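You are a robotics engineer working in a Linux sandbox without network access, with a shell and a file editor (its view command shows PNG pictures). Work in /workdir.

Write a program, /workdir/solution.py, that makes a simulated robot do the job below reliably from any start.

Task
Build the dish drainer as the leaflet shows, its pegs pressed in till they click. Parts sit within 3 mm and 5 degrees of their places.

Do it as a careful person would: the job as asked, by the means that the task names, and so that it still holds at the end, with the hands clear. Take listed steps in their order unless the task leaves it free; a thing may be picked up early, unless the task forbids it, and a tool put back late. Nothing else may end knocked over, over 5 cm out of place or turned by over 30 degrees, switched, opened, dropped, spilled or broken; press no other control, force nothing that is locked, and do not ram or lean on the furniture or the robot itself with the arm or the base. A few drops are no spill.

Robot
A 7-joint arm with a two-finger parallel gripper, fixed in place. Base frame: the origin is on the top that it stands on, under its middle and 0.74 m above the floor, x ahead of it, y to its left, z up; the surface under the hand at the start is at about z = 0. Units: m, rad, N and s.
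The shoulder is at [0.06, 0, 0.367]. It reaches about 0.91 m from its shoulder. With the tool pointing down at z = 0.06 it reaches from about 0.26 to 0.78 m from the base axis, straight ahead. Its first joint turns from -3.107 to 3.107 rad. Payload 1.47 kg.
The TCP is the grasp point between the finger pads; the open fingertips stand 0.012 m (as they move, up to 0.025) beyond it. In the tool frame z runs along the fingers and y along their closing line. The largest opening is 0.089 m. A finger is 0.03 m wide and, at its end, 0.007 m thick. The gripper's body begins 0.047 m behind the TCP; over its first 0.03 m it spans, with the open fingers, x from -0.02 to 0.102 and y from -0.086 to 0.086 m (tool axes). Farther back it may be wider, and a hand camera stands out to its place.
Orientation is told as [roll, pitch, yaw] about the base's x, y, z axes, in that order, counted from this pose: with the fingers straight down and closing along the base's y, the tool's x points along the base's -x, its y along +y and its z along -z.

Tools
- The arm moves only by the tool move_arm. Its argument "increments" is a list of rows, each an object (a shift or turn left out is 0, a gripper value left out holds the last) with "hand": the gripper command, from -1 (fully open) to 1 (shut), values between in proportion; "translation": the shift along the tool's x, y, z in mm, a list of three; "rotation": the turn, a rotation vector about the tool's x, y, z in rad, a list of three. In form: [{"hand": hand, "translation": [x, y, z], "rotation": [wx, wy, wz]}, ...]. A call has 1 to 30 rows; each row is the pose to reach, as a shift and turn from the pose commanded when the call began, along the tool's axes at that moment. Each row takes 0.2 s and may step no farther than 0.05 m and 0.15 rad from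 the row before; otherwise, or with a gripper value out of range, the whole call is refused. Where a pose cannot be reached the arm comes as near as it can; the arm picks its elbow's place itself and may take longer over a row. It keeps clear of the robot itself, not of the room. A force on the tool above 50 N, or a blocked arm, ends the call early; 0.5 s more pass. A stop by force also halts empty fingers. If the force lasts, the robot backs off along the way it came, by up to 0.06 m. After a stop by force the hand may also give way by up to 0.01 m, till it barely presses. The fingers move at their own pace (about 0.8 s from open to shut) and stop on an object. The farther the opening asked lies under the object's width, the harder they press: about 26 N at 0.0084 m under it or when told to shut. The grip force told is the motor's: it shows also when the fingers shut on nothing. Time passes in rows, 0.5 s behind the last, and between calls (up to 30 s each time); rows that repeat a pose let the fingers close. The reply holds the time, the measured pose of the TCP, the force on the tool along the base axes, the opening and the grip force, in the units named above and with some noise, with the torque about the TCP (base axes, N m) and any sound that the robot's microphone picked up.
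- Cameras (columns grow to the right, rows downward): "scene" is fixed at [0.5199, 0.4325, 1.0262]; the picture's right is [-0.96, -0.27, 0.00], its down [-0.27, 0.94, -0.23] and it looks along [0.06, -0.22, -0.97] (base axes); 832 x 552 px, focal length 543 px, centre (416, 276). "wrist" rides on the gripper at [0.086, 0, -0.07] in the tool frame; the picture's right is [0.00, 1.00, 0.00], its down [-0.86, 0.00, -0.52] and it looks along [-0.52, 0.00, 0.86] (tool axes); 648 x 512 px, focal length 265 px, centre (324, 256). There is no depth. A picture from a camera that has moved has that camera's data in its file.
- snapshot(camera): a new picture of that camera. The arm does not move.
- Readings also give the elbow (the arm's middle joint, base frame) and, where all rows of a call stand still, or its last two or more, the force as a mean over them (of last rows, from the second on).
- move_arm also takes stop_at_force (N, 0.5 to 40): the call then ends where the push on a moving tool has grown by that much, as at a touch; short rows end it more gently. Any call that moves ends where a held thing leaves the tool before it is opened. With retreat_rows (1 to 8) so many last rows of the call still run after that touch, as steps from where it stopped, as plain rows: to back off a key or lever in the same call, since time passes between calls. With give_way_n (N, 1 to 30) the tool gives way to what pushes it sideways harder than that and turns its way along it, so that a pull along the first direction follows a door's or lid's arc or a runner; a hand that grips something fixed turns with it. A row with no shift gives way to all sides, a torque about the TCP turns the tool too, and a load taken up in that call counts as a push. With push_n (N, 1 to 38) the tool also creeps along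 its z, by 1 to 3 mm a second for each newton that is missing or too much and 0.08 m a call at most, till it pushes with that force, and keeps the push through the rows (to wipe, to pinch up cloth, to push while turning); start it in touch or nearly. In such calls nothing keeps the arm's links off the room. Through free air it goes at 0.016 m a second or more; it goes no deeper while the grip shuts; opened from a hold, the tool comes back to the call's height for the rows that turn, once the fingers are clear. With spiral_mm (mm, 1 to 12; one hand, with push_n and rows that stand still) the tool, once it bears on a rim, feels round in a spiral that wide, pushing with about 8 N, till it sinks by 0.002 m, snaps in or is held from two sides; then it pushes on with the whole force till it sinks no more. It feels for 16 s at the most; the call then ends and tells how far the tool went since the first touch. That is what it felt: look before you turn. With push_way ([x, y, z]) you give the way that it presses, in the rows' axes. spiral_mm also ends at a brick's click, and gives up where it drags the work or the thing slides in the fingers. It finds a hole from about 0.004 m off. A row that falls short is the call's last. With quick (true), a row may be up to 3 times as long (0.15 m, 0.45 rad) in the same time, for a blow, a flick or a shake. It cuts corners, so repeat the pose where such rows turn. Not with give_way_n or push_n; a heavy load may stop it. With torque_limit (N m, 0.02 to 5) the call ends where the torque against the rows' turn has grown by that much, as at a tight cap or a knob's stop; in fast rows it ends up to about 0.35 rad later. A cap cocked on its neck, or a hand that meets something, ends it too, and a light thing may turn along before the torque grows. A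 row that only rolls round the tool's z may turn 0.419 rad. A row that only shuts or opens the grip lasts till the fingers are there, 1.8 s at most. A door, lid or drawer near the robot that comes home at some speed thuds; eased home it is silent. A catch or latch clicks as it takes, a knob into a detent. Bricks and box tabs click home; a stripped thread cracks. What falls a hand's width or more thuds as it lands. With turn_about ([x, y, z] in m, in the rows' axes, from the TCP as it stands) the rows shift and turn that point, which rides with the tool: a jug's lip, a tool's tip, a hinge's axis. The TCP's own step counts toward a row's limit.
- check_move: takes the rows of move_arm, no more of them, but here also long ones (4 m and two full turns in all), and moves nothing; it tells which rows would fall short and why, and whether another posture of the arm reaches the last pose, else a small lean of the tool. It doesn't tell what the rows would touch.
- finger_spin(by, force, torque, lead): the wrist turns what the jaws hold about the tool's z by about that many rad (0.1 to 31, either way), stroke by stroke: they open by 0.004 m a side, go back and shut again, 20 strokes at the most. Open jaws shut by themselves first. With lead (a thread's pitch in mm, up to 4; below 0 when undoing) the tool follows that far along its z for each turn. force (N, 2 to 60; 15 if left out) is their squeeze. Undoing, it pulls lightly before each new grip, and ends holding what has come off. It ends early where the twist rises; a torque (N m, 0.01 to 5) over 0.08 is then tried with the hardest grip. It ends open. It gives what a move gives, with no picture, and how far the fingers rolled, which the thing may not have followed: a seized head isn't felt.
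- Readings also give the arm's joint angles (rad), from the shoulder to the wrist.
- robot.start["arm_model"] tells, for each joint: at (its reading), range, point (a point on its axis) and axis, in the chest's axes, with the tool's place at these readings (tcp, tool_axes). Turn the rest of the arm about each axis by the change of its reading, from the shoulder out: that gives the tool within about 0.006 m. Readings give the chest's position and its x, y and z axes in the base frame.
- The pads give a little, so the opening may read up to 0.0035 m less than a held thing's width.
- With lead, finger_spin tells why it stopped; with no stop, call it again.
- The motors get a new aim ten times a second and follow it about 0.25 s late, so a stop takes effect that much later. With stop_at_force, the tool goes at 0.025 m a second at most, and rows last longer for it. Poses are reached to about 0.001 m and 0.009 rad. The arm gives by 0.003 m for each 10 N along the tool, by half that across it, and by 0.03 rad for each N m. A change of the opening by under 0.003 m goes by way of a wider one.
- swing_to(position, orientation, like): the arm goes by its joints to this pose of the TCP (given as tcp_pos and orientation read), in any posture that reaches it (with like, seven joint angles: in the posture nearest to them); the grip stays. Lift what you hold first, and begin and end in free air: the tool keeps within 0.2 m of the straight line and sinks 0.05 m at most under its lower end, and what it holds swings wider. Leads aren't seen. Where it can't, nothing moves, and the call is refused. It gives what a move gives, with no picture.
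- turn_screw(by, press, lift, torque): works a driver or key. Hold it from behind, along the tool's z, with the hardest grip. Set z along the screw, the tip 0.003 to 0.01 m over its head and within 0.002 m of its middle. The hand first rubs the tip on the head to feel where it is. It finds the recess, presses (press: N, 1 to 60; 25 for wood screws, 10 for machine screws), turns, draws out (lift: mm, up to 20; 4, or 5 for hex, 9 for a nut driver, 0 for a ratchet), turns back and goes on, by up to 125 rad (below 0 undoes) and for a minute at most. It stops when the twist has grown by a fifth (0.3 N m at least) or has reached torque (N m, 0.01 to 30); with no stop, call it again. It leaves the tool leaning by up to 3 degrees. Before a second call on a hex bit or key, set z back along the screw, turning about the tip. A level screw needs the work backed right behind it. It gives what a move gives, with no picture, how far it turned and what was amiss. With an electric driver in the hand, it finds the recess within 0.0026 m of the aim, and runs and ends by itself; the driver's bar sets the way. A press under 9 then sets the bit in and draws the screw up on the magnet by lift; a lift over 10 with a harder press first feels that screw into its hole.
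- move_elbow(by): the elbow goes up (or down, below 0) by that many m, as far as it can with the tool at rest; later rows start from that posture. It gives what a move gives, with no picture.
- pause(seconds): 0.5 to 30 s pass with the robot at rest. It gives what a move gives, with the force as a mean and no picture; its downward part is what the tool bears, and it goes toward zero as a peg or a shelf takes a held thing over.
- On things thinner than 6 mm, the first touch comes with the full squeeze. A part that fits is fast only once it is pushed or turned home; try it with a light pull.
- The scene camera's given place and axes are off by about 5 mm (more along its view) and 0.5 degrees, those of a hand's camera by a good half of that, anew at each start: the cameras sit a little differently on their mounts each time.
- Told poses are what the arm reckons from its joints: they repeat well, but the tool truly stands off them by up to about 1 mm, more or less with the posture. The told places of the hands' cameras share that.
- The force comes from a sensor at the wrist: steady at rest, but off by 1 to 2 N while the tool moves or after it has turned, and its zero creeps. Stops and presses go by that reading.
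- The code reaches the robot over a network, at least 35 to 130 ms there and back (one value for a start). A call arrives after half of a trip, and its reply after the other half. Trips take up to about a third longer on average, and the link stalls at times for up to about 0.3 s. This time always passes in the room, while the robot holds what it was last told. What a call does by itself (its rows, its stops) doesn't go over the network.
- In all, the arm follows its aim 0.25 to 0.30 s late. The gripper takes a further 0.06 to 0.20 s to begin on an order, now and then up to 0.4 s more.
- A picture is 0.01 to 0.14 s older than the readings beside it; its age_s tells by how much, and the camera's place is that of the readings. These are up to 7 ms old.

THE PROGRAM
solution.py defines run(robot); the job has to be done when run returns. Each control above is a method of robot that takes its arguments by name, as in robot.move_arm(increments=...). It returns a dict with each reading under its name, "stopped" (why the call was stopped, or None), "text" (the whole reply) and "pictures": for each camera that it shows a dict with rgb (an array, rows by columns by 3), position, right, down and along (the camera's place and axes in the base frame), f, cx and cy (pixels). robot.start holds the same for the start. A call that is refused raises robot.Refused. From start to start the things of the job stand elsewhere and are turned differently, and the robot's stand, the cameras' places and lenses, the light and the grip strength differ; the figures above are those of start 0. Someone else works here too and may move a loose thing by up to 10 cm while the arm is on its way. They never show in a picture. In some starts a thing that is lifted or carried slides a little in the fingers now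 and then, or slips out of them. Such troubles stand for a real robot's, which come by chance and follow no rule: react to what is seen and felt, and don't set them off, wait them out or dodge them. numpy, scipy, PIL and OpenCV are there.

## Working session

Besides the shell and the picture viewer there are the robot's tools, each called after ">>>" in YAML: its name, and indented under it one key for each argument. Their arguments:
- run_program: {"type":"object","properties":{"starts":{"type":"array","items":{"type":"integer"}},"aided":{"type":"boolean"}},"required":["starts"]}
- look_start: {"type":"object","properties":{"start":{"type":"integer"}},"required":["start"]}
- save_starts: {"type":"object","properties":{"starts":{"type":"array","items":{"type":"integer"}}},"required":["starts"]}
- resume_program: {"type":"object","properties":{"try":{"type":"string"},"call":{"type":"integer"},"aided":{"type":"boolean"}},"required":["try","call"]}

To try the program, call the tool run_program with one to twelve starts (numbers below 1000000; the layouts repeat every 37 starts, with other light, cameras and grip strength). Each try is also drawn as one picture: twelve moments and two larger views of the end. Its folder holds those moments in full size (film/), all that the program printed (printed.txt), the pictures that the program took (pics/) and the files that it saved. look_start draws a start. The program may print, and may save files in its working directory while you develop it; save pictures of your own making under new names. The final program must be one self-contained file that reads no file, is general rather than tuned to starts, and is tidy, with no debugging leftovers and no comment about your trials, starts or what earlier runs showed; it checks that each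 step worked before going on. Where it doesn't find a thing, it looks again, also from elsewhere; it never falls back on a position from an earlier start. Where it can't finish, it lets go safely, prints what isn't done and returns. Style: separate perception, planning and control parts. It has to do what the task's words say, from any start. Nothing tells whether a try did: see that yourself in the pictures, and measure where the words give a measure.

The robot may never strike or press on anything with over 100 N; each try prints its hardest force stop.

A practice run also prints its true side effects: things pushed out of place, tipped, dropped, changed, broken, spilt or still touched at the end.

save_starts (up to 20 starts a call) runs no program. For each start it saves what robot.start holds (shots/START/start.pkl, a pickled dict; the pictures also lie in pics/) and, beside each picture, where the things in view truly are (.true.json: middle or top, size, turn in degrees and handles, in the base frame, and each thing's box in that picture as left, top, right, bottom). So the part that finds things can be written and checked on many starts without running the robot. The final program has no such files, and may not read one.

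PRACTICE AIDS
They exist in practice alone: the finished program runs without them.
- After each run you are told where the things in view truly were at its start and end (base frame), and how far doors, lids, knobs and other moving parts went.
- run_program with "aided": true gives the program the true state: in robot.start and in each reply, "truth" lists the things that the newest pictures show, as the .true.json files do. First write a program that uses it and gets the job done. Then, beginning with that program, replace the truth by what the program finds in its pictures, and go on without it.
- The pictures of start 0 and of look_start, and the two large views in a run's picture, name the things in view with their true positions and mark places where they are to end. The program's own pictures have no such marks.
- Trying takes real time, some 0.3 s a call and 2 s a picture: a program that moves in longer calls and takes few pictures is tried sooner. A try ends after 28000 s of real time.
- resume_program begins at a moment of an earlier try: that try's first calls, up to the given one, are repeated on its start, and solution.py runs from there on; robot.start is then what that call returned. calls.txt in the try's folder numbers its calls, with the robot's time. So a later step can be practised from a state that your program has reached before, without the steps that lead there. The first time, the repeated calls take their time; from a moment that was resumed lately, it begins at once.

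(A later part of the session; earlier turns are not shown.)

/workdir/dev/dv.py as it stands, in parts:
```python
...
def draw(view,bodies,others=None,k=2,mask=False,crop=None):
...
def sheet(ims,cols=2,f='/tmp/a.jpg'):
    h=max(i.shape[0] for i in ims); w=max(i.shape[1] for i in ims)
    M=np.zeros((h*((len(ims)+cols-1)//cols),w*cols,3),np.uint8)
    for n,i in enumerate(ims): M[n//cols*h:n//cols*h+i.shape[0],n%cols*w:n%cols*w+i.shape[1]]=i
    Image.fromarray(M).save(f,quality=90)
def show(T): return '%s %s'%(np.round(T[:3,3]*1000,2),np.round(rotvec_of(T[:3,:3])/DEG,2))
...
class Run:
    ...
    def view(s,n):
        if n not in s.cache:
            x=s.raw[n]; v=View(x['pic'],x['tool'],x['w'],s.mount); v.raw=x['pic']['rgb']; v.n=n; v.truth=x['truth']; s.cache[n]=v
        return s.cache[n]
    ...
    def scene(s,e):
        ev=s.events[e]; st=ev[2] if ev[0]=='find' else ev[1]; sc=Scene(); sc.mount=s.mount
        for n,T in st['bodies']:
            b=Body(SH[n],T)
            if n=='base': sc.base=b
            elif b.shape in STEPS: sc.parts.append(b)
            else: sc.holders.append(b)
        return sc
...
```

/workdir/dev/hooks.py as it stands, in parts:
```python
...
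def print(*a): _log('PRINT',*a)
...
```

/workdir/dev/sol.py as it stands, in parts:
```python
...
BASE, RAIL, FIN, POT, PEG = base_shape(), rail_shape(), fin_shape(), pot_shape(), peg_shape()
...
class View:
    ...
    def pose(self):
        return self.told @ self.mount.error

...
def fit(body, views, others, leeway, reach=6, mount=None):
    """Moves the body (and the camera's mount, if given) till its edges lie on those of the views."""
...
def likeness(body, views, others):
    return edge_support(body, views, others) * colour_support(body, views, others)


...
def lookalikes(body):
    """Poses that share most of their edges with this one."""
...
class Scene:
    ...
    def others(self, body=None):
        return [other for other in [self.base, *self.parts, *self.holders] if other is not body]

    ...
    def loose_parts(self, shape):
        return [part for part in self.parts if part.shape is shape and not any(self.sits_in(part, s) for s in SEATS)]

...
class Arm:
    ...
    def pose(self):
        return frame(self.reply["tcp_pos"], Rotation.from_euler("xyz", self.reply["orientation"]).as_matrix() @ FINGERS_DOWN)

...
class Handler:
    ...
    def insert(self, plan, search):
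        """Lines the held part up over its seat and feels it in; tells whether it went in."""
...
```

```bash
cd /workdir; cat dev/hooks.py dev/dv.py dev/sm.py dev/f.sh dev/build.py; python3 dev/sm.py 011 4 | head -120
```

```text
# ---------------------------------------------------------------- development hooks
import sys as _sys, time as _time, pickle as _pickle, traceback as _tb, builtins as _bi
_L=open('log.txt','w'); _T0=_time.process_time(); _S={'truth':[],'n':0,'t':0,'calls':0}
_NM={'rail':'slotted rail','fin':'plate fin','pot':'cutlery pot','peg':'cup peg','base':'drainer base'}
def _log(*a): _bi.print('%5.1f c%d cpu%3.0f'%(_S['t'],_S['calls'],_time.process_time()-_T0),*a,file=_L,flush=True)
def print(*a): _log('PRINT',*a)
def _p(T): return '%s %s'%(np.round(T[:3,3]*1000,1).tolist(),np.round(rotvec_of(T[:3,:3])/DEG,1).tolist())
def _err(b):
    c=[t for t in _S['truth'] if t['name']==_NM.get(b.shape.name)]
    if not c: return ''
    t=min(c,key=lambda t:np.linalg.norm(b.middle-t['centre']))
    return 'err %s tilt %.1f/%s'%(np.round((b.middle-t['centre'])*1000,1).tolist(),math.degrees(math.acos(min(1,b.pose[2,2]))),t['tilt'])
class _Robot:
    def __init__(s,r): s.r=r; s.start=r.start; s.Refused=r.Refused
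    def __getattr__(s,n):
        def f(**k):
            r=getattr(s.r,n)(**k); _S['calls']+=1
            if r.get('truth'): _S['truth']=r['truth']
            if 't' in r and r['t'] is not None: _S['t']=r['t']
            if n=='snapshot': _S['n']+=1; _S['pic']=r['pictures']
            elif n!='check_move':
                ex=[l.replace('the force on the tool changed by as much as was asked','FORCE').split('; the commanded')[0][:150] for l in r['text'].split('\n') if not l.startswith(('t:','tcp_pos','orient','ft_','wrist_t','width','gripper_f','joint','elbow','chest','mean')) and l]
                _log('   .',n[:5],len(k.get('increments',[])),{a:b for a,b in k.items() if a in('stop_at_force','push_n','spiral_mm','give_way_n')} or '',r['tcp_pos'],'F',r['ft_force'],'w',r['width'],r['gripper_force'],'q3',r['joint angles'][2],*ex)
            return r
        return f
_views=[]
def _wrap(owner,name,after,before=None):
    f=owner[name] if isinstance(owner,dict) else getattr(owner,name)
    def g(*a,**k):
        if before: before(*a,**k)
        r=f(*a,**k)
        if after: after(r,*a,**k)
        return r
    if isinstance(owner,dict): owner[name]=g
    else: setattr(owner,name,g)
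def _onlook(v,arm,m):
    v.n=len(_views); _views.append(dict(pic=_S['pic']['wrist'],tool=v.tool,w=arm.opening,truth=_S['truth'],call=_S['calls']))
_wrap(Arm,'look',_onlook)
_events=[]
def _state(sc): return dict(mount=sc.mount.error,bodies=[(b.shape.name,b.pose) for b in sc.others() if b is not None])
def _pre_refit(b,views,others,*a,**k): _S['pre']=b.pose
def _onrefit(r,b,views,others,leeway,*a,**k):
    d=inverse(_S['pre'])@b.pose
    _events.append(('refit',[v.n for v in views],b.shape.name,_S['pre'],b.pose,[(o.shape.name,o.pose) for o in others],views[0].mount.error,leeway))
    _log('REFIT e%d'%(len(_events)-1),_sys._getframe(2).f_code.co_name,b.shape.name,'%.2f'%r,'d',np.round((b.middle-apply(_S['pre'],b.shape.middle))*1000,1).tolist(),np.round(rotvec_of(d[:3,:3])/DEG,1).tolist(),_err(b))
_wrap(globals(),'refit',_onrefit,_pre_refit)
_wrap(Scene,'calibrate',lambda r,s,*a:_log('CALIB',r,_p(s.base.pose),'mount',_p(s.mount.error)))
def _onfind(r,s,views,*a,**k):
    _events.append(('find',[v.n for v in views],_state(s)))
    _log('FOUND e%d'%(len(_events)-1),{sh.name:s.missing(sh) for sh in STEPS if s.missing(sh)})
    key=[(id(b),b.pose.tobytes()) for b in s.parts]
    if key!=_S.get('key'):
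        al={(t['name'],tuple(t['centre'])):t for v in views for t in _views[v.n]['truth']}; keep=_S['truth']; _S['truth']=list(al.values())
        for b in s.parts: _log('     ',b.shape.name,'%.2f'%likeness(b,views,s.others(b)),np.round(b.middle*1000).tolist(),_err(b))
        _S['truth']=keep
    _S['key']=key
_wrap(Scene,'find_parts',_onfind)
def _onplan(r,pl,shape):
    part=r.part; g=r.grasp; yl=lambda T:(lambda y,l:(round(y/DEG),np.round(l[:2]/DEG).tolist()))(*pl.kinematics.yaw_and_lean(T))
    _log('PLAN e%d'%(len(_events)-1),part.shape.name,np.round(part.middle*1000).tolist(),'hold',np.round(g.hold[:3,3]*1000).tolist(),'depth %.0f cant %.0f open %.0f'%(g.depth/MM,g.cant/DEG,g.opening/MM),'pick',yl(part.pose@g.entry),'place',yl(r.goal@g.hold),'' if r.seat in SEATS else 'STOPOVER %d'%STOPOVERS[shape].index(r.seat))
_wrap(Planner,'next_plan',_onplan,lambda pl,shape:_events.append(('plan',_state(pl.scene))))
def _oninspect(r,b):
    out=[]
    for s in SEATS:
        for p in b.scene.parts:
            if b.scene.sits_in(p,s,0.02,0.3):
                o,a=misfit(p,b.scene.seat_pose(s)); out.append('%s%s/%.1f'%(p.shape.name,np.round(o*1000,1).tolist(),a/DEG))
    _log('INSPECT',*out)
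_wrap(Observer,'inspect',_oninspect)
_wrap(Handler,'insert',lambda r,b,p,*a,**k:_log('INSERT',r,p.part.shape.name,np.round(misfit(p.part,b.scene.seat_pose(p.seat))[0]*1000,1).tolist(),'clicked' if b.arm.clicked else ''))
def _onobs(v,o):
    if o.scene.base is None: return
    for t in _S['truth']:
        c=[b for b in o.scene.others() if _NM.get(b.shape.name)==t['name']]
        if c and t['name']!='drainer base' and not o.arm.part:
            d=min(np.linalg.norm(b.middle-t['centre']) for b in c); k=(t['name'],tuple(t['centre']))
            if d>0.009 and k not in _S: _S[k]=1; _log('TRUTH elsewhere',t['name'],t['centre'],t['yaw'],t['tilt'])
_wrap(Observer,'look',_onobs)
def _onsend(r,arm,poses,**k):
    _L.seek(_L.tell()-1); _L.write(' lag %s\n'%np.round((arm.pose-arm.aim)[:3,3]*1000,1).tolist())
_wrap(Arm,'_send',_onsend)
_wrap(Arm,'swing',_onsend)
_run=run
def run(robot):
    try: _run(_Robot(robot))
    except Exception: _log(_tb.format_exc()); _bi.print(_tb.format_exc()[-600:])
    finally: _log('END'); _pickle.dump((_views,_events,{k:v for k,v in robot.start.items() if k!='pictures'}),open('dump.pkl','wb'))
import sys,pickle,glob,time,json,os
sys.path.insert(0,'/workdir/dev')
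import build; open('/workdir/dev/sol.py','w').write(build.source())
import sol
from sol import *
from PIL import Image
np.set_printoptions(precision=4,suppress=True,linewidth=170)
_s=pickle.load(open('/workdir/shots/0/start.pkl','rb'))
def campose(p): return frame(p['position'],Rotation.from_matrix(np.column_stack([p[k] for k in ('right','down','along')])).as_matrix())
CAM=inverse(frame(_s['tcp_pos'],Rotation.from_euler('xyz',_s['orientation']).as_matrix()@FINGERS_DOWN))@campose(_s['pictures']['wrist'])
def mkview(p,mount,w=0.0888):
    v=View(p,campose(p)@inverse(CAM),w,mount); v.raw=p['rgb']; return v
def draw(view,bodies,others=None,k=2,mask=False,crop=None):
    im=cv2.resize(view.raw if hasattr(view,'raw') else view.rgb.astype(np.uint8),None,fx=k,fy=k,interpolation=cv2.INTER_CUBIC)
    if mask:
        m=cv2.resize(view.free.reshape(view.rgb.shape[:2]).astype(np.uint8),None,fx=k,fy=k,interpolation=0); im[m==0]=im[m==0]*0.7+[0,0,70]
    for b in bodies:
        if b.shape.edges is None: continue
        t=Trace(b,view,[o for o in (bodies if others is None else others) if o is not b],3)
        ok=(t.weights*np.exp(-0.5*(t.offsets/0.9)**2)).max(axis=1) if len(t.index) else []
        for p,o in zip(t.pixels,ok):
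            q=((p+0.5)*k-0.5)*16; cv2.circle(im,(int(q[0]),int(q[1])),20,(0,255,0) if o>0.5 else (255,0,0),-1,cv2.LINE_AA,4)
    if crop: im=im[crop[1]*k:crop[3]*k,crop[0]*k:crop[2]*k]
    return im
def sheet(ims,cols=2,f='/tmp/a.jpg'):
    h=max(i.shape[0] for i in ims); w=max(i.shape[1] for i in ims)
    M=np.zeros((h*((len(ims)+cols-1)//cols),w*cols,3),np.uint8)
    for n,i in enumerate(ims): M[n//cols*h:n//cols*h+i.shape[0],n%cols*w:n%cols*w+i.shape[1]]=i
    Image.fromarray(M).save(f,quality=90)
def show(T): return '%s %s'%(np.round(T[:3,3]*1000,2),np.round(rotvec_of(T[:3,:3])/DEG,2))
def nominal(by):
    B=[Body(BASE,frame((0.53,by,0.023)))]
    B+=[Body(RAIL,frame((x,by,0.008),turn(Z*90*DEG))) for x in (0.33,0.272)]
    B+=[Body(FIN,frame((0.734+0.034*k,by+0.015,0.017))) for k in range(5)]
    B+=[Body(POT,frame((0.198,by-0.025,0.008)))]
    B+=[Body(PEG,frame((0.43-0.058*k,by+0.152,0.008))) for k in range(5)]
    return B
def dimfit(make,p0,poses,views,others,blurs=(3,2,1.3,0.8,0.8),sig=3,boxes=None):
    """make(p)->edges array; fits p (mm) with bodies fixed at poses"""
    p=np.array(p0,float)
    def body(p,T):
        s=Shape.__new__(Shape); s.edges=make(p); s.boxes=boxes if boxes is not None else np.array([box((900,901),(0,1),(0,1))]); s.middle=np.zeros(3); return Body(s,T)
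    for blur in blurs:
        N=np.eye(len(p))/sig**2; r=-(p-p0)/sig**2; sup=np.zeros(2)
        for T in poses:
            b=body(p,T); oth=[o for o in others if np.abs(o.pose-T).max()>1e-9]
            bs=[body(p+1e-4*e,T) for e in np.eye(len(p))]
            for v in views:
                t=Trace(b,v,oth,math.ceil(2.5*blur))
                if not len(t.index): continue
                miss,w,_,_=t.equations(blur); sup+=t.support()
                eye=apply(inverse(T),v.pose[:3,3])
                J=np.array([((v.project(apply(T,outline_samples(x.shape,eye)[0][t.index]))[0]-t.pixels)*t.normals).sum(1)/1e-4 for x in bs]).T
                N+=(J.T*w)@J; r-=(J.T*w)@miss
        p=p+np.linalg.solve(N,r)
    return np.round(p,2),round(sup[0]/sup[1],2)
def jointmount(B,V,m,n=4):
    for blur in (2,1.3,0.8,0.8)[:n]:
        N=np.eye(6)*1e3; r=np.zeros(6)
        for b in B:
            for v in V:
                t=Trace(b,v,[o for o in B if o is not b],math.ceil(2.5*blur))
                miss,w,_,J=t.equations(blur); N+=(J.T*w)@J; r-=(J.T*w)@miss
        d=np.linalg.solve(N,r); m.error=m.error@frame(d[:3],turn(d[3:]))
def survey(s,run='008'):
    S=pickle.load(open(f'/workdir/runs/{run}_start{s}/shots.pkl','rb')); m=Mount()
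    V=[mkview(x[2]['pictures']['wrist'],m) for x in S]
    T={}
    for x in S:
        for t in x[2]['truth']: T[(t['name'],tuple(t['centre']))]=t
    return V,m,list(T.values())

SH={s.name:s for s in (BASE,RAIL,FIN,POT,PEG,COMB,PEG_HOLDER)}
class Run:
    def __init__(s,name):
        d=glob.glob(f'/workdir/runs/{name}')[0]; s.raw,s.events,s.start=pickle.load(open(d+'/dump.pkl','rb')); s.mount=Mount(); s.cache={}
        for e in s.events:
            if e[0]=='find': s.mount.error=e[2]['mount']; break
    def view(s,n):
        if n not in s.cache:
            x=s.raw[n]; v=View(x['pic'],x['tool'],x['w'],s.mount); v.raw=x['pic']['rgb']; v.n=n; v.truth=x['truth']; s.cache[n]=v
        return s.cache[n]
    def bycall(s,*c): return [s.view(n) for n,x in enumerate(s.raw) if any(a<=x['call']<=b for a,b in [k if isinstance(k,tuple) else (k,k) for k in c])]
    def scene(s,e):
        ev=s.events[e]; st=ev[2] if ev[0]=='find' else ev[1]; sc=Scene(); sc.mount=s.mount
        for n,T in st['bodies']:
            b=Body(SH[n],T)
            if n=='base': sc.base=b
            elif b.shape in STEPS: sc.parts.append(b)
            else: sc.holders.append(b)
        return sc
    def refit(s,e):
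        _,ns,n,pre,post,oth,m,lee=s.events[e]
        return [s.view(i) for i in ns],Body(SH[n],pre),Body(SH[n],post),[Body(SH[a],T) for a,T in oth],lee
"""summary of a batch: python sm.py 010"""
import sys,glob,re
for d in sorted(glob.glob(f'/workdir/runs/{sys.argv[1]}_*'),key=lambda d:int(d.split('start')[1])):
    try: L=open(d+'/log.txt').read().split('\n')
    except OSError: print(d,'no log'); continue
    print('==',d.split('_')[-1],[l for l in L if l.endswith('END')])
    n=0
    for l in L:
        if re.search(r'PRINT|NOPLAN|TRUTH|leant|blocked|out of reach|Error|thud|pop|FOUND e\d+ \{.+\}|stops so',l):
            n+=1
            if n<=int(sys.argv[2]) if len(sys.argv)>2 else 12: print('  ',re.sub(r'cpu *\d+ ','',l)[:210])
f () 
{ 
    awk -v a=$2 -v b=$3 '{c=substr($2,2)+0} c>=a&&c<=b' $1/log.txt | sed 's/cpu *[0-9]* *\(\. \)\?//; s/stop_at_force/sf/; s/move_/m/' | cut -c1-${4:-200}
}
import glob,sys
def source(): return ''.join(open(f).read() for f in sorted(glob.glob('/workdir/src/*.py'))).rstrip()+'\n'
if __name__=='__main__':
    s=source(); open('/workdir/dev/sol.py','w').write(s)
    if len(sys.argv)>1:
        open('/workdir/solution.py','w').write(s if sys.argv[1]=='final' else s+'\n\n'+open('/workdir/dev/'+sys.argv[1]).read())
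== start37 ['453.5 c309 cpu 59 END']
   220.4 c146 PRINT Looking again: no loose pot can be taken.
   252.5 c169 PRINT Looking again: no loose pot can be taken.
   285.1 c192 PRINT Looking again: no loose pot can be taken.
   318.8 c215 PRINT Looking again: no loose pot can be taken.
== start38 ['459.4 c318 cpu 60 END']
   233.2 c155 PRINT Looking again: no loose pot can be taken.
   263.6 c178 PRINT Looking again: no loose pot can be taken.
   295.6 c201 PRINT Looking again: no loose pot can be taken.
   329.5 c224 PRINT Looking again: no loose pot can be taken.
== start40 ['431.1 c311 cpu 59 END']
   209.2 c148 PRINT Looking again: no loose pot can be taken.
   240.7 c171 PRINT Looking again: no loose pot can be taken.
   272.5 c194 PRINT Looking again: no loose pot can be taken.
   302.9 c217 PRINT Looking again: no loose pot can be taken.
== start41 ['449.1 c312 cpu 59 END']
   222.8 c149 PRINT Looking again: no loose pot can be taken.
   253.9 c172 PRINT Looking again: no loose pot can be taken.
   288.4 c195 PRINT Looking again: no loose pot can be taken.
   320.7 c218 PRINT Looking again: no loose pot can be taken.
== start42 ['457.6 c301 cpu 95 END']
   203.9 c138 PRINT Looking again: the fin slipped out of the fingers.
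   211.6 c143 TRUTH elsewhere plate fin [0.848, 0.048, 0.035] 20.0 90
   234.4 c161 PRINT Looking again: no loose fin can be taken.
   284.2 c184 PRINT Looking again: no loose fin can be taken.
== start45 ['433.2 c310 cpu 59 END']
   212.4 c147 PRINT Looking again: no loose pot can be taken.
   242.6 c170 PRINT Looking again: no loose pot can be taken.
   273.4 c193 PRINT Looking again: no loose pot can be taken.
   304.9 c216 PRINT Looking again: no loose pot can be taken.
== start46 ['446.6 c311 cpu 58 END']
   218.0 c148 PRINT Looking again: no loose pot can be taken.
   249.5 c171 PRINT Looking again: no loose pot can be taken.
   282.4 c194 PRINT Looking again: no loose pot can be taken.
   315.1 c217 PRINT Looking again: no loose pot can be taken.
== start47 ['601.2 c394 cpu102 END']
   222.1 c148 TRUTH elsewhere slotted rail [0.527, -0.046, 0.037] 180.0 0
   222.1 c148 TRUTH elsewhere slotted rail [0.527, 0.034, 0.037] 0.0 0
   222.1 c148 TRUTH elsewhere plate fin [0.561, -0.006, 0.066] 180.0 0
   222.1 c148 TRUTH elsewhere plate fin [0.527, -0.006, 0.066] 180.0 0
== start48 ['549.5 c339 cpu131 END']
   151.6 c100 PRINT Looking again: the fin slipped out of the fingers.
   159.3 c105 TRUTH elsewhere plate fin [0.779, 0.045, 0.035] 25.0 90
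   263.2 c164 PRINT Looking again: no loose fin can be taken.
   298.6 c187 PRINT Looking again: no loose fin can be taken.
== start49 ['449.5 c328 cpu 59 END']
    80.2 c48 TRUTH elsewhere slotted rail [0.333, -0.037, 0.022] -109.0 0
    80.2 c48 PRINT Looking again: the rail is not where it was.
    88.2 c53 TRUTH elsewhere slotted rail [0.339, -0.039, 0.022] -106.0 0
   408.7 c297 PRINT Looking again: the peg doesn't look seated.
== start57 ['459.8 c305 cpu 60 END']
   110.7 c57 TRUTH elsewhere slotted rail [0.59, 0.181, 0.022] 1.0 0
   459.8 c305 PRINT The drainer is built.
== start59 ['440.9 c312 cpu 59 END']
   216.9 c149 PRINT Looking again: no loose pot can be taken.
   247.8 c172 PRINT Looking again: no loose pot can be taken.
   278.9 c195 PRINT Looking again: no loose pot can be taken.
   312.9 c218 PRINT Looking again: no loose pot can be taken.
```

```bash
cd /workdir/runs; . ../dev/f.sh; f 011_start47 126 152 210; grep -n "PRINT\|PLAN\|FOUND\|TRUTH" 011_start47/log.txt | cut -c1-170 | tail -45
```

```text
195.4 c126 m 1  [0.6041, -0.0003, 0.1131] F [-0.1, 0.0, 0.0] w 0.018 0.1 q3 0.038 lag [0.2, -0.2, 0.6]
196.7 c127 m 3  [0.6042, 0.0, 0.1458] F [0.3, -0.2, -0.1] w 0.018 0.0 q3 0.044 lag [0.1, 0.1, 0.3]
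197.6 c128 m 1  [0.6034, 0.0, 0.1606] F [0.3, -0.1, -0.5] w 0.018 0.1 q3 0.047 lag [-0.7, 0.1, 0.1]
198.7 c129 swing 0  [0.6541, -0.0002, 0.1606] F [-0.3, -0.4, -0.1] w 0.018 0.0 q3 -0.01 lag [0.0, -0.1, 0.1]
198.7 c130 REFIT e37 follow_board base 0.67 d [0.3, 0.2, 0.1] [0.0, 0.0, -0.0] err [-0.6, 1.0, -1.7] tilt 0.0/0
198.7 c130 REFIT e38 check_seated fin 0.83 d [-0.1, -0.3, -0.3] [0.3, -0.3, 0.0] err [-0.7, 0.8, -1.1] tilt 0.4/0
198.7 c130 PLAN e39 fin [870.0, 47.0, 46.0] hold [0.0, 0.0, 79.0] depth 15 cant -23 open 24 pick (270, [0.0, -23.0]) place (270, [0.0, 0.0]) 
201.8 c131 m 1  [0.6539, -0.0002, 0.1607] F [-0.3, -0.3, -0.2] w 0.024 0.0 q3 -0.01 lag [-0.2, -0.1, 0.2]
203.6 c132 swing 0  [0.8505, 0.0467, 0.1612] F [0.2, -0.4, 0.1] w 0.024 0.0 q3 -0.002 lag [0.0, 0.4, 0.7]
204.5 c133 m 1  [0.8524, 0.046, 0.1287] F [0.7, -0.1, 1.4] w 0.024 0.0 q3 0.0 lag [1.9, -0.3, 5.1]
204.5 c134 REFIT e40 check_before_taking fin 0.70 d [-3.7, -0.2, -0.8] [0.5, -0.2, 0.2] err [-3.5, 1.4, -2.6] tilt 0.7/0
205.8 c135 m 2  [0.8513, 0.0458, 0.1115] F [0.2, -0.1, -0.1] w 0.024 0.2 q3 0.01 lag [0.0, 0.3, -0.2]
207.4 c136 m 5 {'sf': 8} [0.8594, 0.0461, 0.0932] F [0.3, 0.6, 0.0] w 0.024 0.1 q3 0.012 lag [-0.1, 0.6, 0.5]
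208.7 c137 m 1  [0.8588, 0.046, 0.0936] F [-0.9, 1.7, 0.4] w 0.0109 13.9 q3 0.014 lag [-0.7, 0.5, 0.9]
209.7 c138 m 2 {'sf': 12} [0.8571, 0.0457, 0.0939] F [2.9, 1.7, -9.1] w 0.01 12.6 q3 0.016 lag [-2.4, 0.2, -7.8]
211.2 c139 m 4 {'sf': 15} [0.8521, 0.0441, 0.0961] F [7.1, 0.8, -14.3] w 0.0088 25.7 q3 0.016 lag [-7.4, -1.4, -24.6]
214.4 c140 m 12  [0.6375, 0.0004, 0.1446] F [-0.1, 0.0, -0.4] w 0.006 20.7 q3 0.017 lag [0.0, -0.1, 0.3]
214.4 c141 REFIT e41 check_in_hand fin 0.71 d [-0.1, -0.2, -0.7] [1.7, 0.1, 0.8] err [0.4, -0.0, -0.3] tilt 1.8/1
214.4 c141 REFIT e42 follow_board base 0.07 d [-0.1, -0.7, -0.3] [0.0, 0.0, 0.1] err [42.4, 5.3, -2.1] tilt 0.0/0
214.4 c141 REFIT e43 follow_board base 0.22 d [15.4, -5.1, 0.3] [0.0, 0.0, -0.4] err [57.8, 0.9, -1.4] tilt 0.0/0
215.8 c142 m 1  [0.6381, 0.002, 0.1354] F [-0.2, -0.1, -0.2] w 0.006 20.7 q3 -0.002 lag [0.6, -0.1, 0.4]
217.4 c143 m 5 {'sf': 8} [0.6371, 0.0021, 0.1139] F [-0.5, 0.3, -0.4] w 0.006 20.9 q3 0.0 lag [-0.4, 0.0, 0.3]
217.4 c143 INSERT True fin [-0.3, 0.2, -1.1] 
218.7 c144 m 1  [0.6371, 0.0022, 0.1139] F [-0.6, 0.1, 0.0] w 0.018 0.1 q3 0.0 lag [-0.4, 0.1, 0.3]
219.9 c145 m 3  [0.6373, 0.0038, 0.1473] F [-0.2, -0.1, -0.1] w 0.018 0.0 q3 0.003 lag [-0.2, 0.7, 0.7]
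220.9 c146 m 1  [0.6373, 0.0032, 0.162] F [-0.4, 0.0, -0.4] w 0.018 0.0 q3 0.005 lag [-0.2, 0.1, 0.4]
222.1 c147 swing 0  [0.6872, 0.0027, 0.1616] F [-0.6, 0.1, -0.4] w 0.018 0.1 q3 0.01 lag [-0.3, 0.2, -0.0]
222.1 c148 TRUTH elsewhere slotted rail [0.527, -0.046, 0.037] 180.0 0
222.1 c148 TRUTH elsewhere slotted rail [0.527, 0.034, 0.037] 0.0 0
222.1 c148 TRUTH elsewhere plate fin [0.561, -0.006, 0.066] 180.0 0
222.1 c148 TRUTH elsewhere plate fin [0.527, -0.006, 0.066] 180.0 0
222.1 c148 TRUTH elsewhere plate fin [0.493, -0.006, 0.066] 180.0 0
222.1 c148 TRUTH elsewhere plate fin [0.459, -0.005, 0.066] 180.0 0
222.1 c148 TRUTH elsewhere cutlery pot [0.164, 0.003, 0.056] 179.0 0
222.1 c148 TRUTH elsewhere cup peg [0.381, 0.177, 0.054] -180.0 11
222.1 c148 TRUTH elsewhere cup peg [0.323, 0.177, 0.054] -180.0 11
222.1 c148 TRUTH elsewhere cup peg [0.265, 0.178, 0.054] -179.0 11
222.1 c148 TRUTH elsewhere cup peg [0.207, 0.178, 0.054] -180.0 11
222.1 c148 TRUTH elsewhere cup peg [0.15, 0.178, 0.054] -180.0 10
222.1 c148 REFIT e44 follow_board base 0.15 d [-3.7, -5.0, -0.0] [0.0, 0.0, -0.4] err [38.7, 1.0, -1.8] tilt 0.0/0
222.1 c148 REFIT e45 follow_board base 0.37 d [-32.5, -4.8, -0.8] [0.0, 0.0, -0.3] err [9.9, 1.2, -2.5] tilt 0.0/0
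222.1 c148 REFIT e46 check_seated fin 0.03 d [-0.5, -0.1, 2.5] [-0.0, 2.8, -0.1] err [-32.7, -4.3, 4.9] tilt 2.8/0
222.1 c148 PRINT Looking again: the fin doesn't look seated.
223.6 c149 m 1  [0.6872, 0.0027, 0.1621] F [-0.3, 0.3, 0.2] w 0.0281 0.1 q3 0.01 lag [-0.3, 0.2, 0.5]
226.3 c150 m 10 {'sf': 20} [0.6878, 0.0036, 0.2071] F [0.0, -0.3, -0.2] w 0.0281 0.0 q3 0.016 lag [0.4, -0.3, 0.5]
227.8 c151 m 1  [0.6872, 0.0039, 0.2122] F [0.0, -0.2, -0.1] w 0.0887 0.0 q3 0.016 lag [-0.2, 0.0, 0.7]
230.5 c152 swing 0  [0.7171, 0.0469, 0.2112] F [0.4, -0.3, 0.2] w 0.0887 0.0 q3 -0.023 lag [0.2, 0.7, -0.3]
162:198.7 c130 cpu 33 PLAN e39 fin [870.0, 47.0, 46.0] hold [0.0, 0.0, 79.0] depth 15 cant -23 open 24 pick (270, [0.0, -23.0]) place (270, [0.0, 0.0]) 
183:222.1 c148 cpu 34 TRUTH elsewhere slotted rail [0.527, -0.046, 0.037] 180.0 0
184:222.1 c148 cpu 34 TRUTH elsewhere slotted rail [0.527, 0.034, 0.037] 0.0 0
185:222.1 c148 cpu 34 TRUTH elsewhere plate fin [0.561, -0.006, 0.066] 180.0 0
186:222.1 c148 cpu 34 TRUTH elsewhere plate fin [0.527, -0.006, 0.066] 180.0 0
187:222.1 c148 cpu 34 TRUTH elsewhere plate fin [0.493, -0.006, 0.066] 180.0 0
188:222.1 c148 cpu 34 TRUTH elsewhere plate fin [0.459, -0.005, 0.066] 180.0 0
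189:222.1 c148 cpu 34 TRUTH elsewhere cutlery pot [0.164, 0.003, 0.056] 179.0 0
190:222.1 c148 cpu 34 TRUTH elsewhere cup peg [0.381, 0.177, 0.054] -180.0 11
191:222.1 c148 cpu 34 TRUTH elsewhere cup peg [0.323, 0.177, 0.054] -180.0 11
192:222.1 c148 cpu 34 TRUTH elsewhere cup peg [0.265, 0.178, 0.054] -179.0 11
193:222.1 c148 cpu 34 TRUTH elsewhere cup peg [0.207, 0.178, 0.054] -180.0 11
194:222.1 c148 cpu 34 TRUTH elsewhere cup peg [0.15, 0.178, 0.054] -180.0 10
198:222.1 c148 cpu 34 PRINT Looking again: the fin doesn't look seated.
203:230.5 c153 cpu 35 TRUTH elsewhere plate fin [0.637, -0.001, 0.062] 179.0 0
216:251.8 c171 cpu 53 FOUND e48 {}
230:251.8 c171 cpu 53 PLAN e49 fin [637.0, 1.0, 62.0] hold [0.0, 0.0, 64.0] depth 30 cant 0 open 17 pick (269, [0.0, 0.0]) place (270, [0.0, 0.0]) 
251:290.9 c188 cpu 56 PLAN e55 pot [164.0, 3.0, 56.0] hold [-1.0, 0.0, 73.0] depth 44 cant 0 open 82 pick (180, [-0.0, 45.0]) place (285, [-44.0, -11.0]) 
275:325.1 c208 cpu 58 TRUTH elsewhere slotted rail [0.567, -0.048, 0.037] -180.0 0
276:325.1 c208 cpu 58 TRUTH elsewhere slotted rail [0.566, 0.032, 0.037] 0.0 0
277:325.1 c208 cpu 58 TRUTH elsewhere plate fin [0.635, -0.007, 0.066] -180.0 0
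278:325.1 c208 cpu 58 TRUTH elsewhere cutlery pot [0.279, 0.02, 0.037] -89.0 90
279:325.1 c208 cpu 58 TRUTH elsewhere cup peg [0.418, 0.173, 0.054] -177.0 11
280:325.1 c208 cpu 58 TRUTH elsewhere cup peg [0.36, 0.172, 0.054] -178.0 11
281:325.1 c208 cpu 58 TRUTH elsewhere cup peg [0.302, 0.172, 0.054] -177.0 11
282:325.1 c208 cpu 58 TRUTH elsewhere cup peg [0.244, 0.171, 0.054] -178.0 11
283:325.1 c208 cpu 58 TRUTH elsewhere cup peg [0.186, 0.17, 0.054] -174.0 12
286:325.1 c208 cpu 59 PRINT Looking again: the base can't be made out.
304:358.1 c231 cpu 67 FOUND e65 {}
318:358.1 c231 cpu 67 PRINT Looking again: no loose pot can be taken.
335:395.0 c254 cpu 71 FOUND e68 {}
349:395.0 c254 cpu 72 PRINT Looking again: no loose pot can be taken.
366:427.2 c277 cpu 76 FOUND e71 {}
380:427.2 c277 cpu 77 PRINT Looking again: no loose pot can be taken.
397:459.8 c300 cpu 80 FOUND e74 {}
411:459.8 c300 cpu 81 PRINT Looking again: no loose pot can be taken.
428:494.2 c323 cpu 86 FOUND e77 {}
442:494.2 c323 cpu 87 PRINT Looking again: no loose pot can be taken.
459:525.9 c346 cpu 91 FOUND e80 {}
473:525.9 c346 cpu 92 PRINT Looking again: no loose pot can be taken.
490:558.8 c369 cpu 96 FOUND e83 {}
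504:558.8 c369 cpu 97 PRINT Looking again: no loose pot can be taken.
521:594.1 c392 cpu101 FOUND e86 {}
535:594.1 c392 cpu102 PRINT Looking again: no loose pot can be taken.
538:601.2 c394 cpu102 PRINT Not done, still to be seated: 1 x pot, 5 x peg.
```

```bash
cd /workdir/runs; . ../dev/f.sh; f 011_start49 284 300 230; echo; f 011_start42 128 139 200; echo; f 011_start48 91 101 200
```

```text
394.3 c284 m 1  [0.1992, 0.1328, 0.0922] F [0.1, -0.2, -0.1] w 0.0155 27.9 q3 0.038 lag [-0.1, 0.1, -0.5]
396.1 c285 m 6 {'sf': 15} [0.1992, 0.1326, 0.1203] F [0.1, 0.3, -0.2] w 0.0155 28.3 q3 0.04 lag [-0.1, -0.1, -0.4]
398.4 c286 m 8  [0.4161, 0.0539, 0.1363] F [0.0, 0.2, -0.3] w 0.0155 28.2 q3 -0.222 lag [0.7, 0.2, -0.6]
398.4 c287 REFIT e80 check_in_hand peg 0.79 d [0.0, -0.3, -0.9] [0.3, -0.2, 0.0] err [-0.4, -0.8, -1.5] tilt 0.2/0
398.4 c287 REFIT e81 follow_board base 0.47 d [0.2, 0.1, 0.3] [0.0, 0.0, -0.1] err [0.3, -0.5, -1.4] tilt 0.0/0
399.5 c288 m 1  [0.4159, 0.0541, 0.1281] F [0.0, 0.2, -0.1] w 0.0155 27.5 q3 -0.218 lag [0.1, -0.2, 0.0]
401.0 c289 m 5 {'sf': 8} [0.4166, 0.0547, 0.1199] F [0.1, 0.3, 0.2] w 0.0155 27.8 q3 -0.213 stopped in row 4: FORCE lag [0.8, 0.4, 0.0]
402.2 c290 m 3 {'sf': 13} [0.4172, 0.0544, 0.1108] F [-1.7, -0.3, 9.4] w 0.0155 27.8 q3 -0.209 lag [1.4, 0.1, 3.7]
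403.1 c291 m 2 {'sf': 20} [0.4195, 0.0553, 0.1059] F [-1.0, -0.3, 17.9] w 0.0155 27.2 q3 -0.206 heard: snap lag [3.7, 1.0, 7.6]
403.1 c291 INSERT True peg [4.0, 1.1, -2.2] clicked
403.9 c292 m 1  [0.4192, 0.0551, 0.106] F [-0.8, -0.8, 1.0] w 0.0155 28.3 q3 -0.206 lag [-0.3, -0.2, -0.4]
405.1 c293 m 1  [0.4192, 0.0552, 0.106] F [-0.1, -0.5, -0.2] w 0.0279 0.0 q3 -0.206 lag [-0.3, -0.1, -0.4]
406.8 c294 m 5  [0.4421, 0.0608, 0.1642] F [0.4, 0.0, -0.4] w 0.0279 0.0 q3 -0.209 lag [0.3, -0.5, 0.3]
407.6 c295 m 1  [0.4415, 0.0611, 0.1794] F [-0.3, 0.0, -0.1] w 0.0279 0.1 q3 -0.211 lag [-0.3, -0.2, 0.5]
408.7 c296 swing 0  [0.4291, 0.1093, 0.179] F [-0.2, 0.2, -0.2] w 0.0279 0.0 q3 -0.01 lag [0.3, -0.2, 0.1]
408.7 c297 REFIT e82 follow_board base 0.54 d [-0.1, 0.6, 0.1] [0.0, 0.0, 0.0] err [0.2, 0.1, -1.3] tilt 0.1/0
408.7 c297 REFIT e83 check_seated peg 0.74 d [-0.4, -1.3, 0.3] [-3.9, 2.7, 1.2] err [-1.3, -1.2, -0.3] tilt 4.8/1
408.7 c297 PRINT Looking again: the peg doesn't look seated.
410.0 c298 m 1  [0.4289, 0.1098, 0.1789] F [0.0, 0.0, -0.1] w 0.0381 0.0 q3 -0.01 lag [0.1, 0.3, -0.0]
412.6 c299 m 10 {'sf': 20} [0.4449, 0.1143, 0.2206] F [-0.1, 0.2, -0.1] w 0.0381 0.2 q3 -0.009 lag [-0.1, 0.4, -0.1]
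414.1 c300 m 1  [0.4451, 0.1141, 0.2204] F [-0.3, 0.0, 0.1] w 0.0887 0.2 q3 -0.009 lag [0.1, 0.2, -0.3]

191.5 c128 swing 0  [0.6544, 0.001, 0.1648] F [-0.4, 0.2, -0.3] w 0.0181 0.1 q3 -0.005 lag [0.2, 0.5, -0.0]
191.5 c129 REFIT e35 follow_board base 0.67 d [0.3, -0.1, -0.1] [0.0, 0.0, 0.0] err [-0.1, 0.3, -2.9] tilt 0.0/0
191.5 c129 REFIT e36 check_seated fin 0.82 d [-0.2, -0.3, -0.2] [0.4, -0.4, 0.0] err [-0.2, 0.1, -2.2] tilt 0.6/0
191.5 c129 PLAN e37 fin [871.0, 46.0, 45.0] hold [0.0, 0.0, 79.0] depth 15 cant -23 open 24 pick (270, [-0.0, -23.0]) place (270, [0.0, 0.0]) 
194.3 c130 m 1  [0.6542, 0.0008, 0.1645] F [-0.1, 0.1, 0.0] w 0.0239 0.0 q3 -0.005 lag [-0.0, 0.3, -0.3]
195.9 c131 swing 0  [0.8504, 0.0469, 0.165] F [0.1, -0.4, 0.6] w 0.0239 0.2 q3 -0.002 lag [-0.5, 0.6, 0.2]
197.0 c132 m 2  [0.8509, 0.0461, 0.123] F [-0.1, -0.6, 1.0] w 0.0239 0.1 q3 -0.002 lag [0.0, -0.2, 0.6]
197.0 c133 REFIT e38 check_before_taking fin 0.75 d [-0.2, -1.0, 0.3] [0.0, -0.1, -0.1] err [0.4, 0.2, -2.8] tilt 0.2/0
198.2 c134 m 2  [0.855, 0.045, 0.111] F [-0.4, -0.7, 0.6] w 0.0239 0.0 q3 0.0 lag [-0.3, -0.3, -0.5]
199.9 c135 m 5 {'sf': 8} [0.8637, 0.0457, 0.0931] F [0.4, 0.1, 0.1] w 0.0239 0.0 q3 0.002 lag [-0.1, 0.2, 0.3]
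201.1 c136 m 1  [0.8629, 0.0456, 0.0924] F [-2.3, 0.4, 0.6] w 0.012 12.6 q3 0.002 lag [-0.9, 0.1, -0.4]
202.1 c137 m 2 {'sf': 12} [0.8635, 0.0451, 0.1018] F [-0.4, -0.1, -0.3] w 0.0087 4.9 q3 0.0 lag [-0.3, -0.4, 0.0]
203.9 c138 m 4 {'sf': 15} [0.8637, 0.046, 0.1211] F [0.0, 0.1, -0.6] w 0.0065 27.6 q3 0.002 stopped in row 4: the held thing left the tool
203.9 c138 PRINT Looking again: the fin slipped out of the fingers.
204.9 c139 m 1  [0.8638, 0.046, 0.1211] F [-0.1, 0.1, -0.2] w 0.0181 0.0 q3 0.002 lag [0.1, 0.0, 0.0]

138.2 c91 REFIT e23 follow_board base 0.69 d [-0.0, 0.1, 0.3] [0.0, 0.0, -0.0] err [-0.1, -0.0, -1.3] tilt 0.0/0
138.2 c91 REFIT e24 check_seated fin 0.73 d [-0.5, -0.2, -0.3] [0.3, -0.3, -0.1] err [-0.7, -0.2, -0.7] tilt 0.4/0
138.2 c91 PLAN e25 fin [803.0, 44.0, 46.0] hold [0.0, 0.0, 73.0] depth 21 cant -8 open 20 pick (270, [-0.0, -8.0]) place (270, [0.0, 0.0]) 
140.7 c92 m 1  [0.5858, -0.0015, 0.1609] F [0.0, 0.3, 0.0] w 0.0201 0.1 q3 0.031 lag [-0.2, -0.1, 0.1]
142.7 c93 swing 0  [0.7952, 0.045, 0.1605] F [0.0, 0.2, 0.0] w 0.0201 0.0 q3 0.04 lag [0.4, 0.3, -0.3]
144.2 c94 m 1  [0.7957, 0.045, 0.128] F [0.1, 0.1, -0.2] w 0.0201 0.1 q3 0.042 lag [0.9, 0.3, 1.2]
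144.2 c95 REFIT e26 check_before_taking fin 0.80 d [-0.3, -0.2, 0.1] [-0.0, 0.5, -0.0] err [0.2, -0.8, -1.9] tilt 0.3/0
146.4 c96 m 2  [0.7974, 0.0446, 0.1151] F [0.1, -0.3, 0.1] w 0.0201 0.1 q3 0.042 lag [0.7, 0.1, -0.0]
148.1 c97 m 6 {'sf': 8} [0.8002, 0.0444, 0.0893] F [0.1, 0.1, 0.1] w 0.0201 0.0 q3 0.042 lag [0.5, 0.1, 0.9]
149.3 c98 m 1  [0.7993, 0.044, 0.0886] F [-1.5, 0.9, 0.2] w 0.0079 4.0 q3 0.044 lag [-0.4, -0.3, 0.2]
150.3 c99 m 2 {'sf': 12} [0.7996, 0.0438, 0.0981] F [-1.5, 0.3, -1.0] w 0.0079 5.0 q3 0.044 lag [-0.1, -0.5, 0.7]
151.6 c100 m 4 {'sf': 15} [0.8005, 0.0442, 0.1107] F [-0.6, 0.2, 2.7] w 0.0059 26.7 q3 0.045 stopped in row 4: the held thing left the tool
151.6 c100 PRINT Looking again: the fin slipped out of the fingers.
152.8 c101 m 1  [0.8008, 0.0441, 0.1088] F [-0.1, -0.1, 0.0] w 0.0182 0.2 q3 0.045 lag [0.3, -0.1, -1.9]
```

```bash
cd /workdir/runs; . ../dev/f.sh; f 011_start47 188 208 230 | grep -v TRUTH; cat > /tmp/t1.py <<'E'
import sys; sys.path.insert(0,'/workdir/dev')
from dv import *
R=Run('011_start42'); e=[i for i,x in enumerate(R.events) if x[0]=='find'][1]; sc=R.scene(e); V=[R.view(n) for n in R.events[e][1]]
ims=[draw(V[0],sc.others(),k=2,crop=(150,120,500,400)),draw(V[1],sc.others(),k=2,crop=(150,120,500,400))]
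for p in sc.loose_parts(FIN): print(show(p.pose),p.pose[:3,:3].round(2).tolist())
R=Run('011_start48'); e=[i for i,x in enumerate(R.events) if x[0]=='find'][1]; sc=R.scene(e); V=[R.view(n) for n in R.events[e][1]]
ims+=[draw(V[0],sc.others(),k=2,crop=(150,120,500,400)),draw(V[1],sc.others(),k=2,crop=(150,120,500,400))]
for p in sc.loose_parts(FIN): print(show(p.pose),p.pose[:3,:3].round(2).tolist())
sheet(ims)
for s in (37,38,40,41):
    R=Run('011_start%d'%s); e=[i for i,x in enumerate(R.events) if x[0]=='find'][0]; sc=R.scene(e); V=[R.view(n) for n in R.events[e][1]]
    p=[b for b in sc.parts if b.shape is POT][0]; q=lookalikes(p)[0]; fit(q,V,sc.others(p),sc.LOOSE,4)
    print(s,p.pose[2,2],likeness(p,V,sc.others(p)),likeness(q,V,sc.others(p)))
E
../dev/py /tmp/t1.py
```

```text
290.9 c188 REFIT e53 follow_board base 0.62 d [0.0, 0.0, -0.3] [0.0, 0.0, -0.0] err [-0.1, 1.2, -1.8] tilt 0.0/0
290.9 c188 REFIT e54 check_seated fin 0.83 d [0.0, -0.3, -0.3] [0.3, -0.4, 0.1] err [-0.3, 0.2, -1.3] tilt 0.5/0
290.9 c188 PLAN e55 pot [164.0, 3.0, 56.0] hold [-1.0, 0.0, 73.0] depth 44 cant 0 open 82 pick (180, [-0.0, 45.0]) place (285, [-44.0, -11.0]) 
295.2 c189 m 1  [0.6452, -0.0062, 0.1611] F [-0.3, 0.0, -0.3] w 0.0819 0.0 q3 0.026 lag [-0.1, 0.1, 0.4]
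297.8 c190 swing 0  [0.2073, 0.0034, 0.1612] F [-0.5, -0.1, -0.7] w 0.0819 0.2 q3 -0.035 lag [-0.7, 0.0, 0.5]
298.6 c191 m 1  [0.2075, 0.0034, 0.1251] F [-0.6, -0.1, -0.3] w 0.0819 0.1 q3 -0.033 lag [-0.5, 0.0, -0.1]
298.6 c192 REFIT e56 check_before_taking pot 0.75 d [-1.1, -0.5, -0.4] [0.4, -0.4, 0.6] err [-0.8, -0.2, -0.7] tilt 0.3/0
299.9 c193 m 2  [0.198, 0.0028, 0.1168] F [-0.7, -0.3, 0.1] w 0.0819 0.1 q3 -0.035 lag [0.1, 0.3, 0.1]
302.8 c194 m 11 {'sf': 8} [0.1624, 0.0027, 0.0813] F [-0.3, -0.2, -0.4] w 0.0819 0.2 q3 -0.031 lag [-0.1, 0.3, 0.2]
304.8 c195 m 1  [0.1624, 0.0027, 0.0814] F [-0.2, 0.4, -0.1] w 0.0576 26.9 q3 -0.033 lag [-0.1, 0.3, 0.3]
307.3 c196 m 6 {'sf': 15} [0.1626, 0.0021, 0.109] F [0.1, -0.1, -0.5] w 0.0576 27.1 q3 -0.035 lag [0.1, -0.3, -0.1]
313.7 c197 m 28  [0.3725, -0.0145, 0.1219] F [-10.9, -1.4, 13.3] w 0.0592 28.5 q3 0.159 lag [-4.3, -0.6, 2.1]
313.7 c198 REFIT e57 check_in_hand pot 0.21 d [2.3, -5.2, -3.9] [2.4, 3.7, 0.2] err [9.8, -12.2, 17.0] tilt 5.7/13
313.7 c198 REFIT e58 check_in_hand pot 0.34 d [-2.1, 0.0, -17.5] [5.9, -0.9, -4.4] err [5.4, -7.0, 3.4] tilt 7.8/13
313.7 c198 REFIT e59 follow_board base 0.02 d [0.3, 0.5, -0.1] [0.0, 0.0, -0.0] err [-38.9, 3.6, -1.9] tilt 0.0/0
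313.7 c198 REFIT e60 follow_board base 0.09 d [34.5, -1.3, -0.7] [0.0, 0.0, -0.0] err [-4.6, 1.9, -2.5] tilt 0.0/0
315.9 c199 m 1  [0.3729, -0.0143, 0.1146] F [-11.3, -1.7, 20.6] w 0.0597 28.0 q3 0.155 lag [-3.9, -0.4, 4.8]
316.7 c200 m 1  [0.375, -0.015, 0.1135] F [-13.7, -2.5, 20.1] w 0.06 27.9 q3 0.154 lag [-5.7, -1.5, 3.7]
318.4 c201 m 4 {'sf': 8} [0.376, -0.0119, 0.0983] F [-1.8, 1.5, 4.2] w 0.0588 27.4 q3 0.148 stopped in row 4: FORCE lag [-4.7, 1.6, 0.0]
319.2 c202 m 1 {'sf': 13} [0.376, -0.0117, 0.0982] F [-3.8, 0.3, 15.0] w 0.0588 27.3 q3 0.148 lag [-4.7, 1.8, 3.4]
319.2 c202 INSERT True pot [-1.7, 2.1, 2.4] 
320.1 c203 m 1  [0.3719, -0.0112, 0.0991] F [0.6, 0.3, 2.9] w 0.058 27.3 q3 0.154 lag [-4.1, 0.5, 0.4]
321.3 c204 m 1  [0.3717, -0.0102, 0.0985] F [-0.2, 0.8, 2.7] w 0.07 0.0 q3 0.155 lag [-4.3, 1.5, -0.2]
323.0 c205 m 5  [0.3612, 0.0306, 0.1421] F [0.2, -0.1, 0.0] w 0.07 0.2 q3 0.255 lag [-4.6, -0.1, -0.7]
323.9 c206 m 1  [0.3618, 0.0308, 0.1577] F [0.1, 0.1, 0.2] w 0.07 0.0 q3 0.26 lag [-4.0, 0.1, -0.1]
325.1 c207 swing 0  [0.4141, 0.0438, 0.1579] F [-0.1, 0.0, 0.1] w 0.07 0.0 q3 0.021 lag [0.1, -0.1, 0.1]
325.1 c208 REFIT e61 follow_board base 0.07 d [-0.9, 0.6, 0.1] [0.0, 0.0, 0.1] err [-40.1, 3.8, -1.7] tilt 0.0/0
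325.1 c208 REFIT e62 follow_board base 0.20 d [-19.1, -3.2, 0.5] [0.0, 0.0, 0.4] err [-58.3, -0.0, -1.3] tilt 0.0/0
325.1 c208 PRINT Looking again: the base can't be made out.
[879.04  49.88  34.06] [  0.48 -91.1    0.  ] [[-0.02, -0.01, -1.0], [-0.01, 1.0, -0.01], [1.0, 0.01, -0.02]]
[869.26  44.98  17.19] [-0.39 -0.03 -0.13] [[1.0, 0.0, -0.0], [-0.0, 1.0, 0.01], [0.0, -0.01, 1.0]]
[835.32  44.87  17.45] [-0.63 -0.01 -0.03] [[1.0, 0.0, -0.0], [-0.0, 1.0, 0.01], [0.0, -0.01, 1.0]]
[809.18  45.12  35.21] [  0.03 -90.77  -0.  ] [[-0.01, -0.0, -1.0], [-0.0, 1.0, -0.0], [1.0, 0.0, -0.01]]
37 -0.9998235568327424 0.7337244956186342 0.694873939641267
38 -0.9999003734295068 0.8251489296190991 0.8175688898226635
40 -0.9998541540449404 0.8221687133961482 0.8026681302856182
41 -0.999826954650582 0.7801613446594177 0.7641271451686615
```

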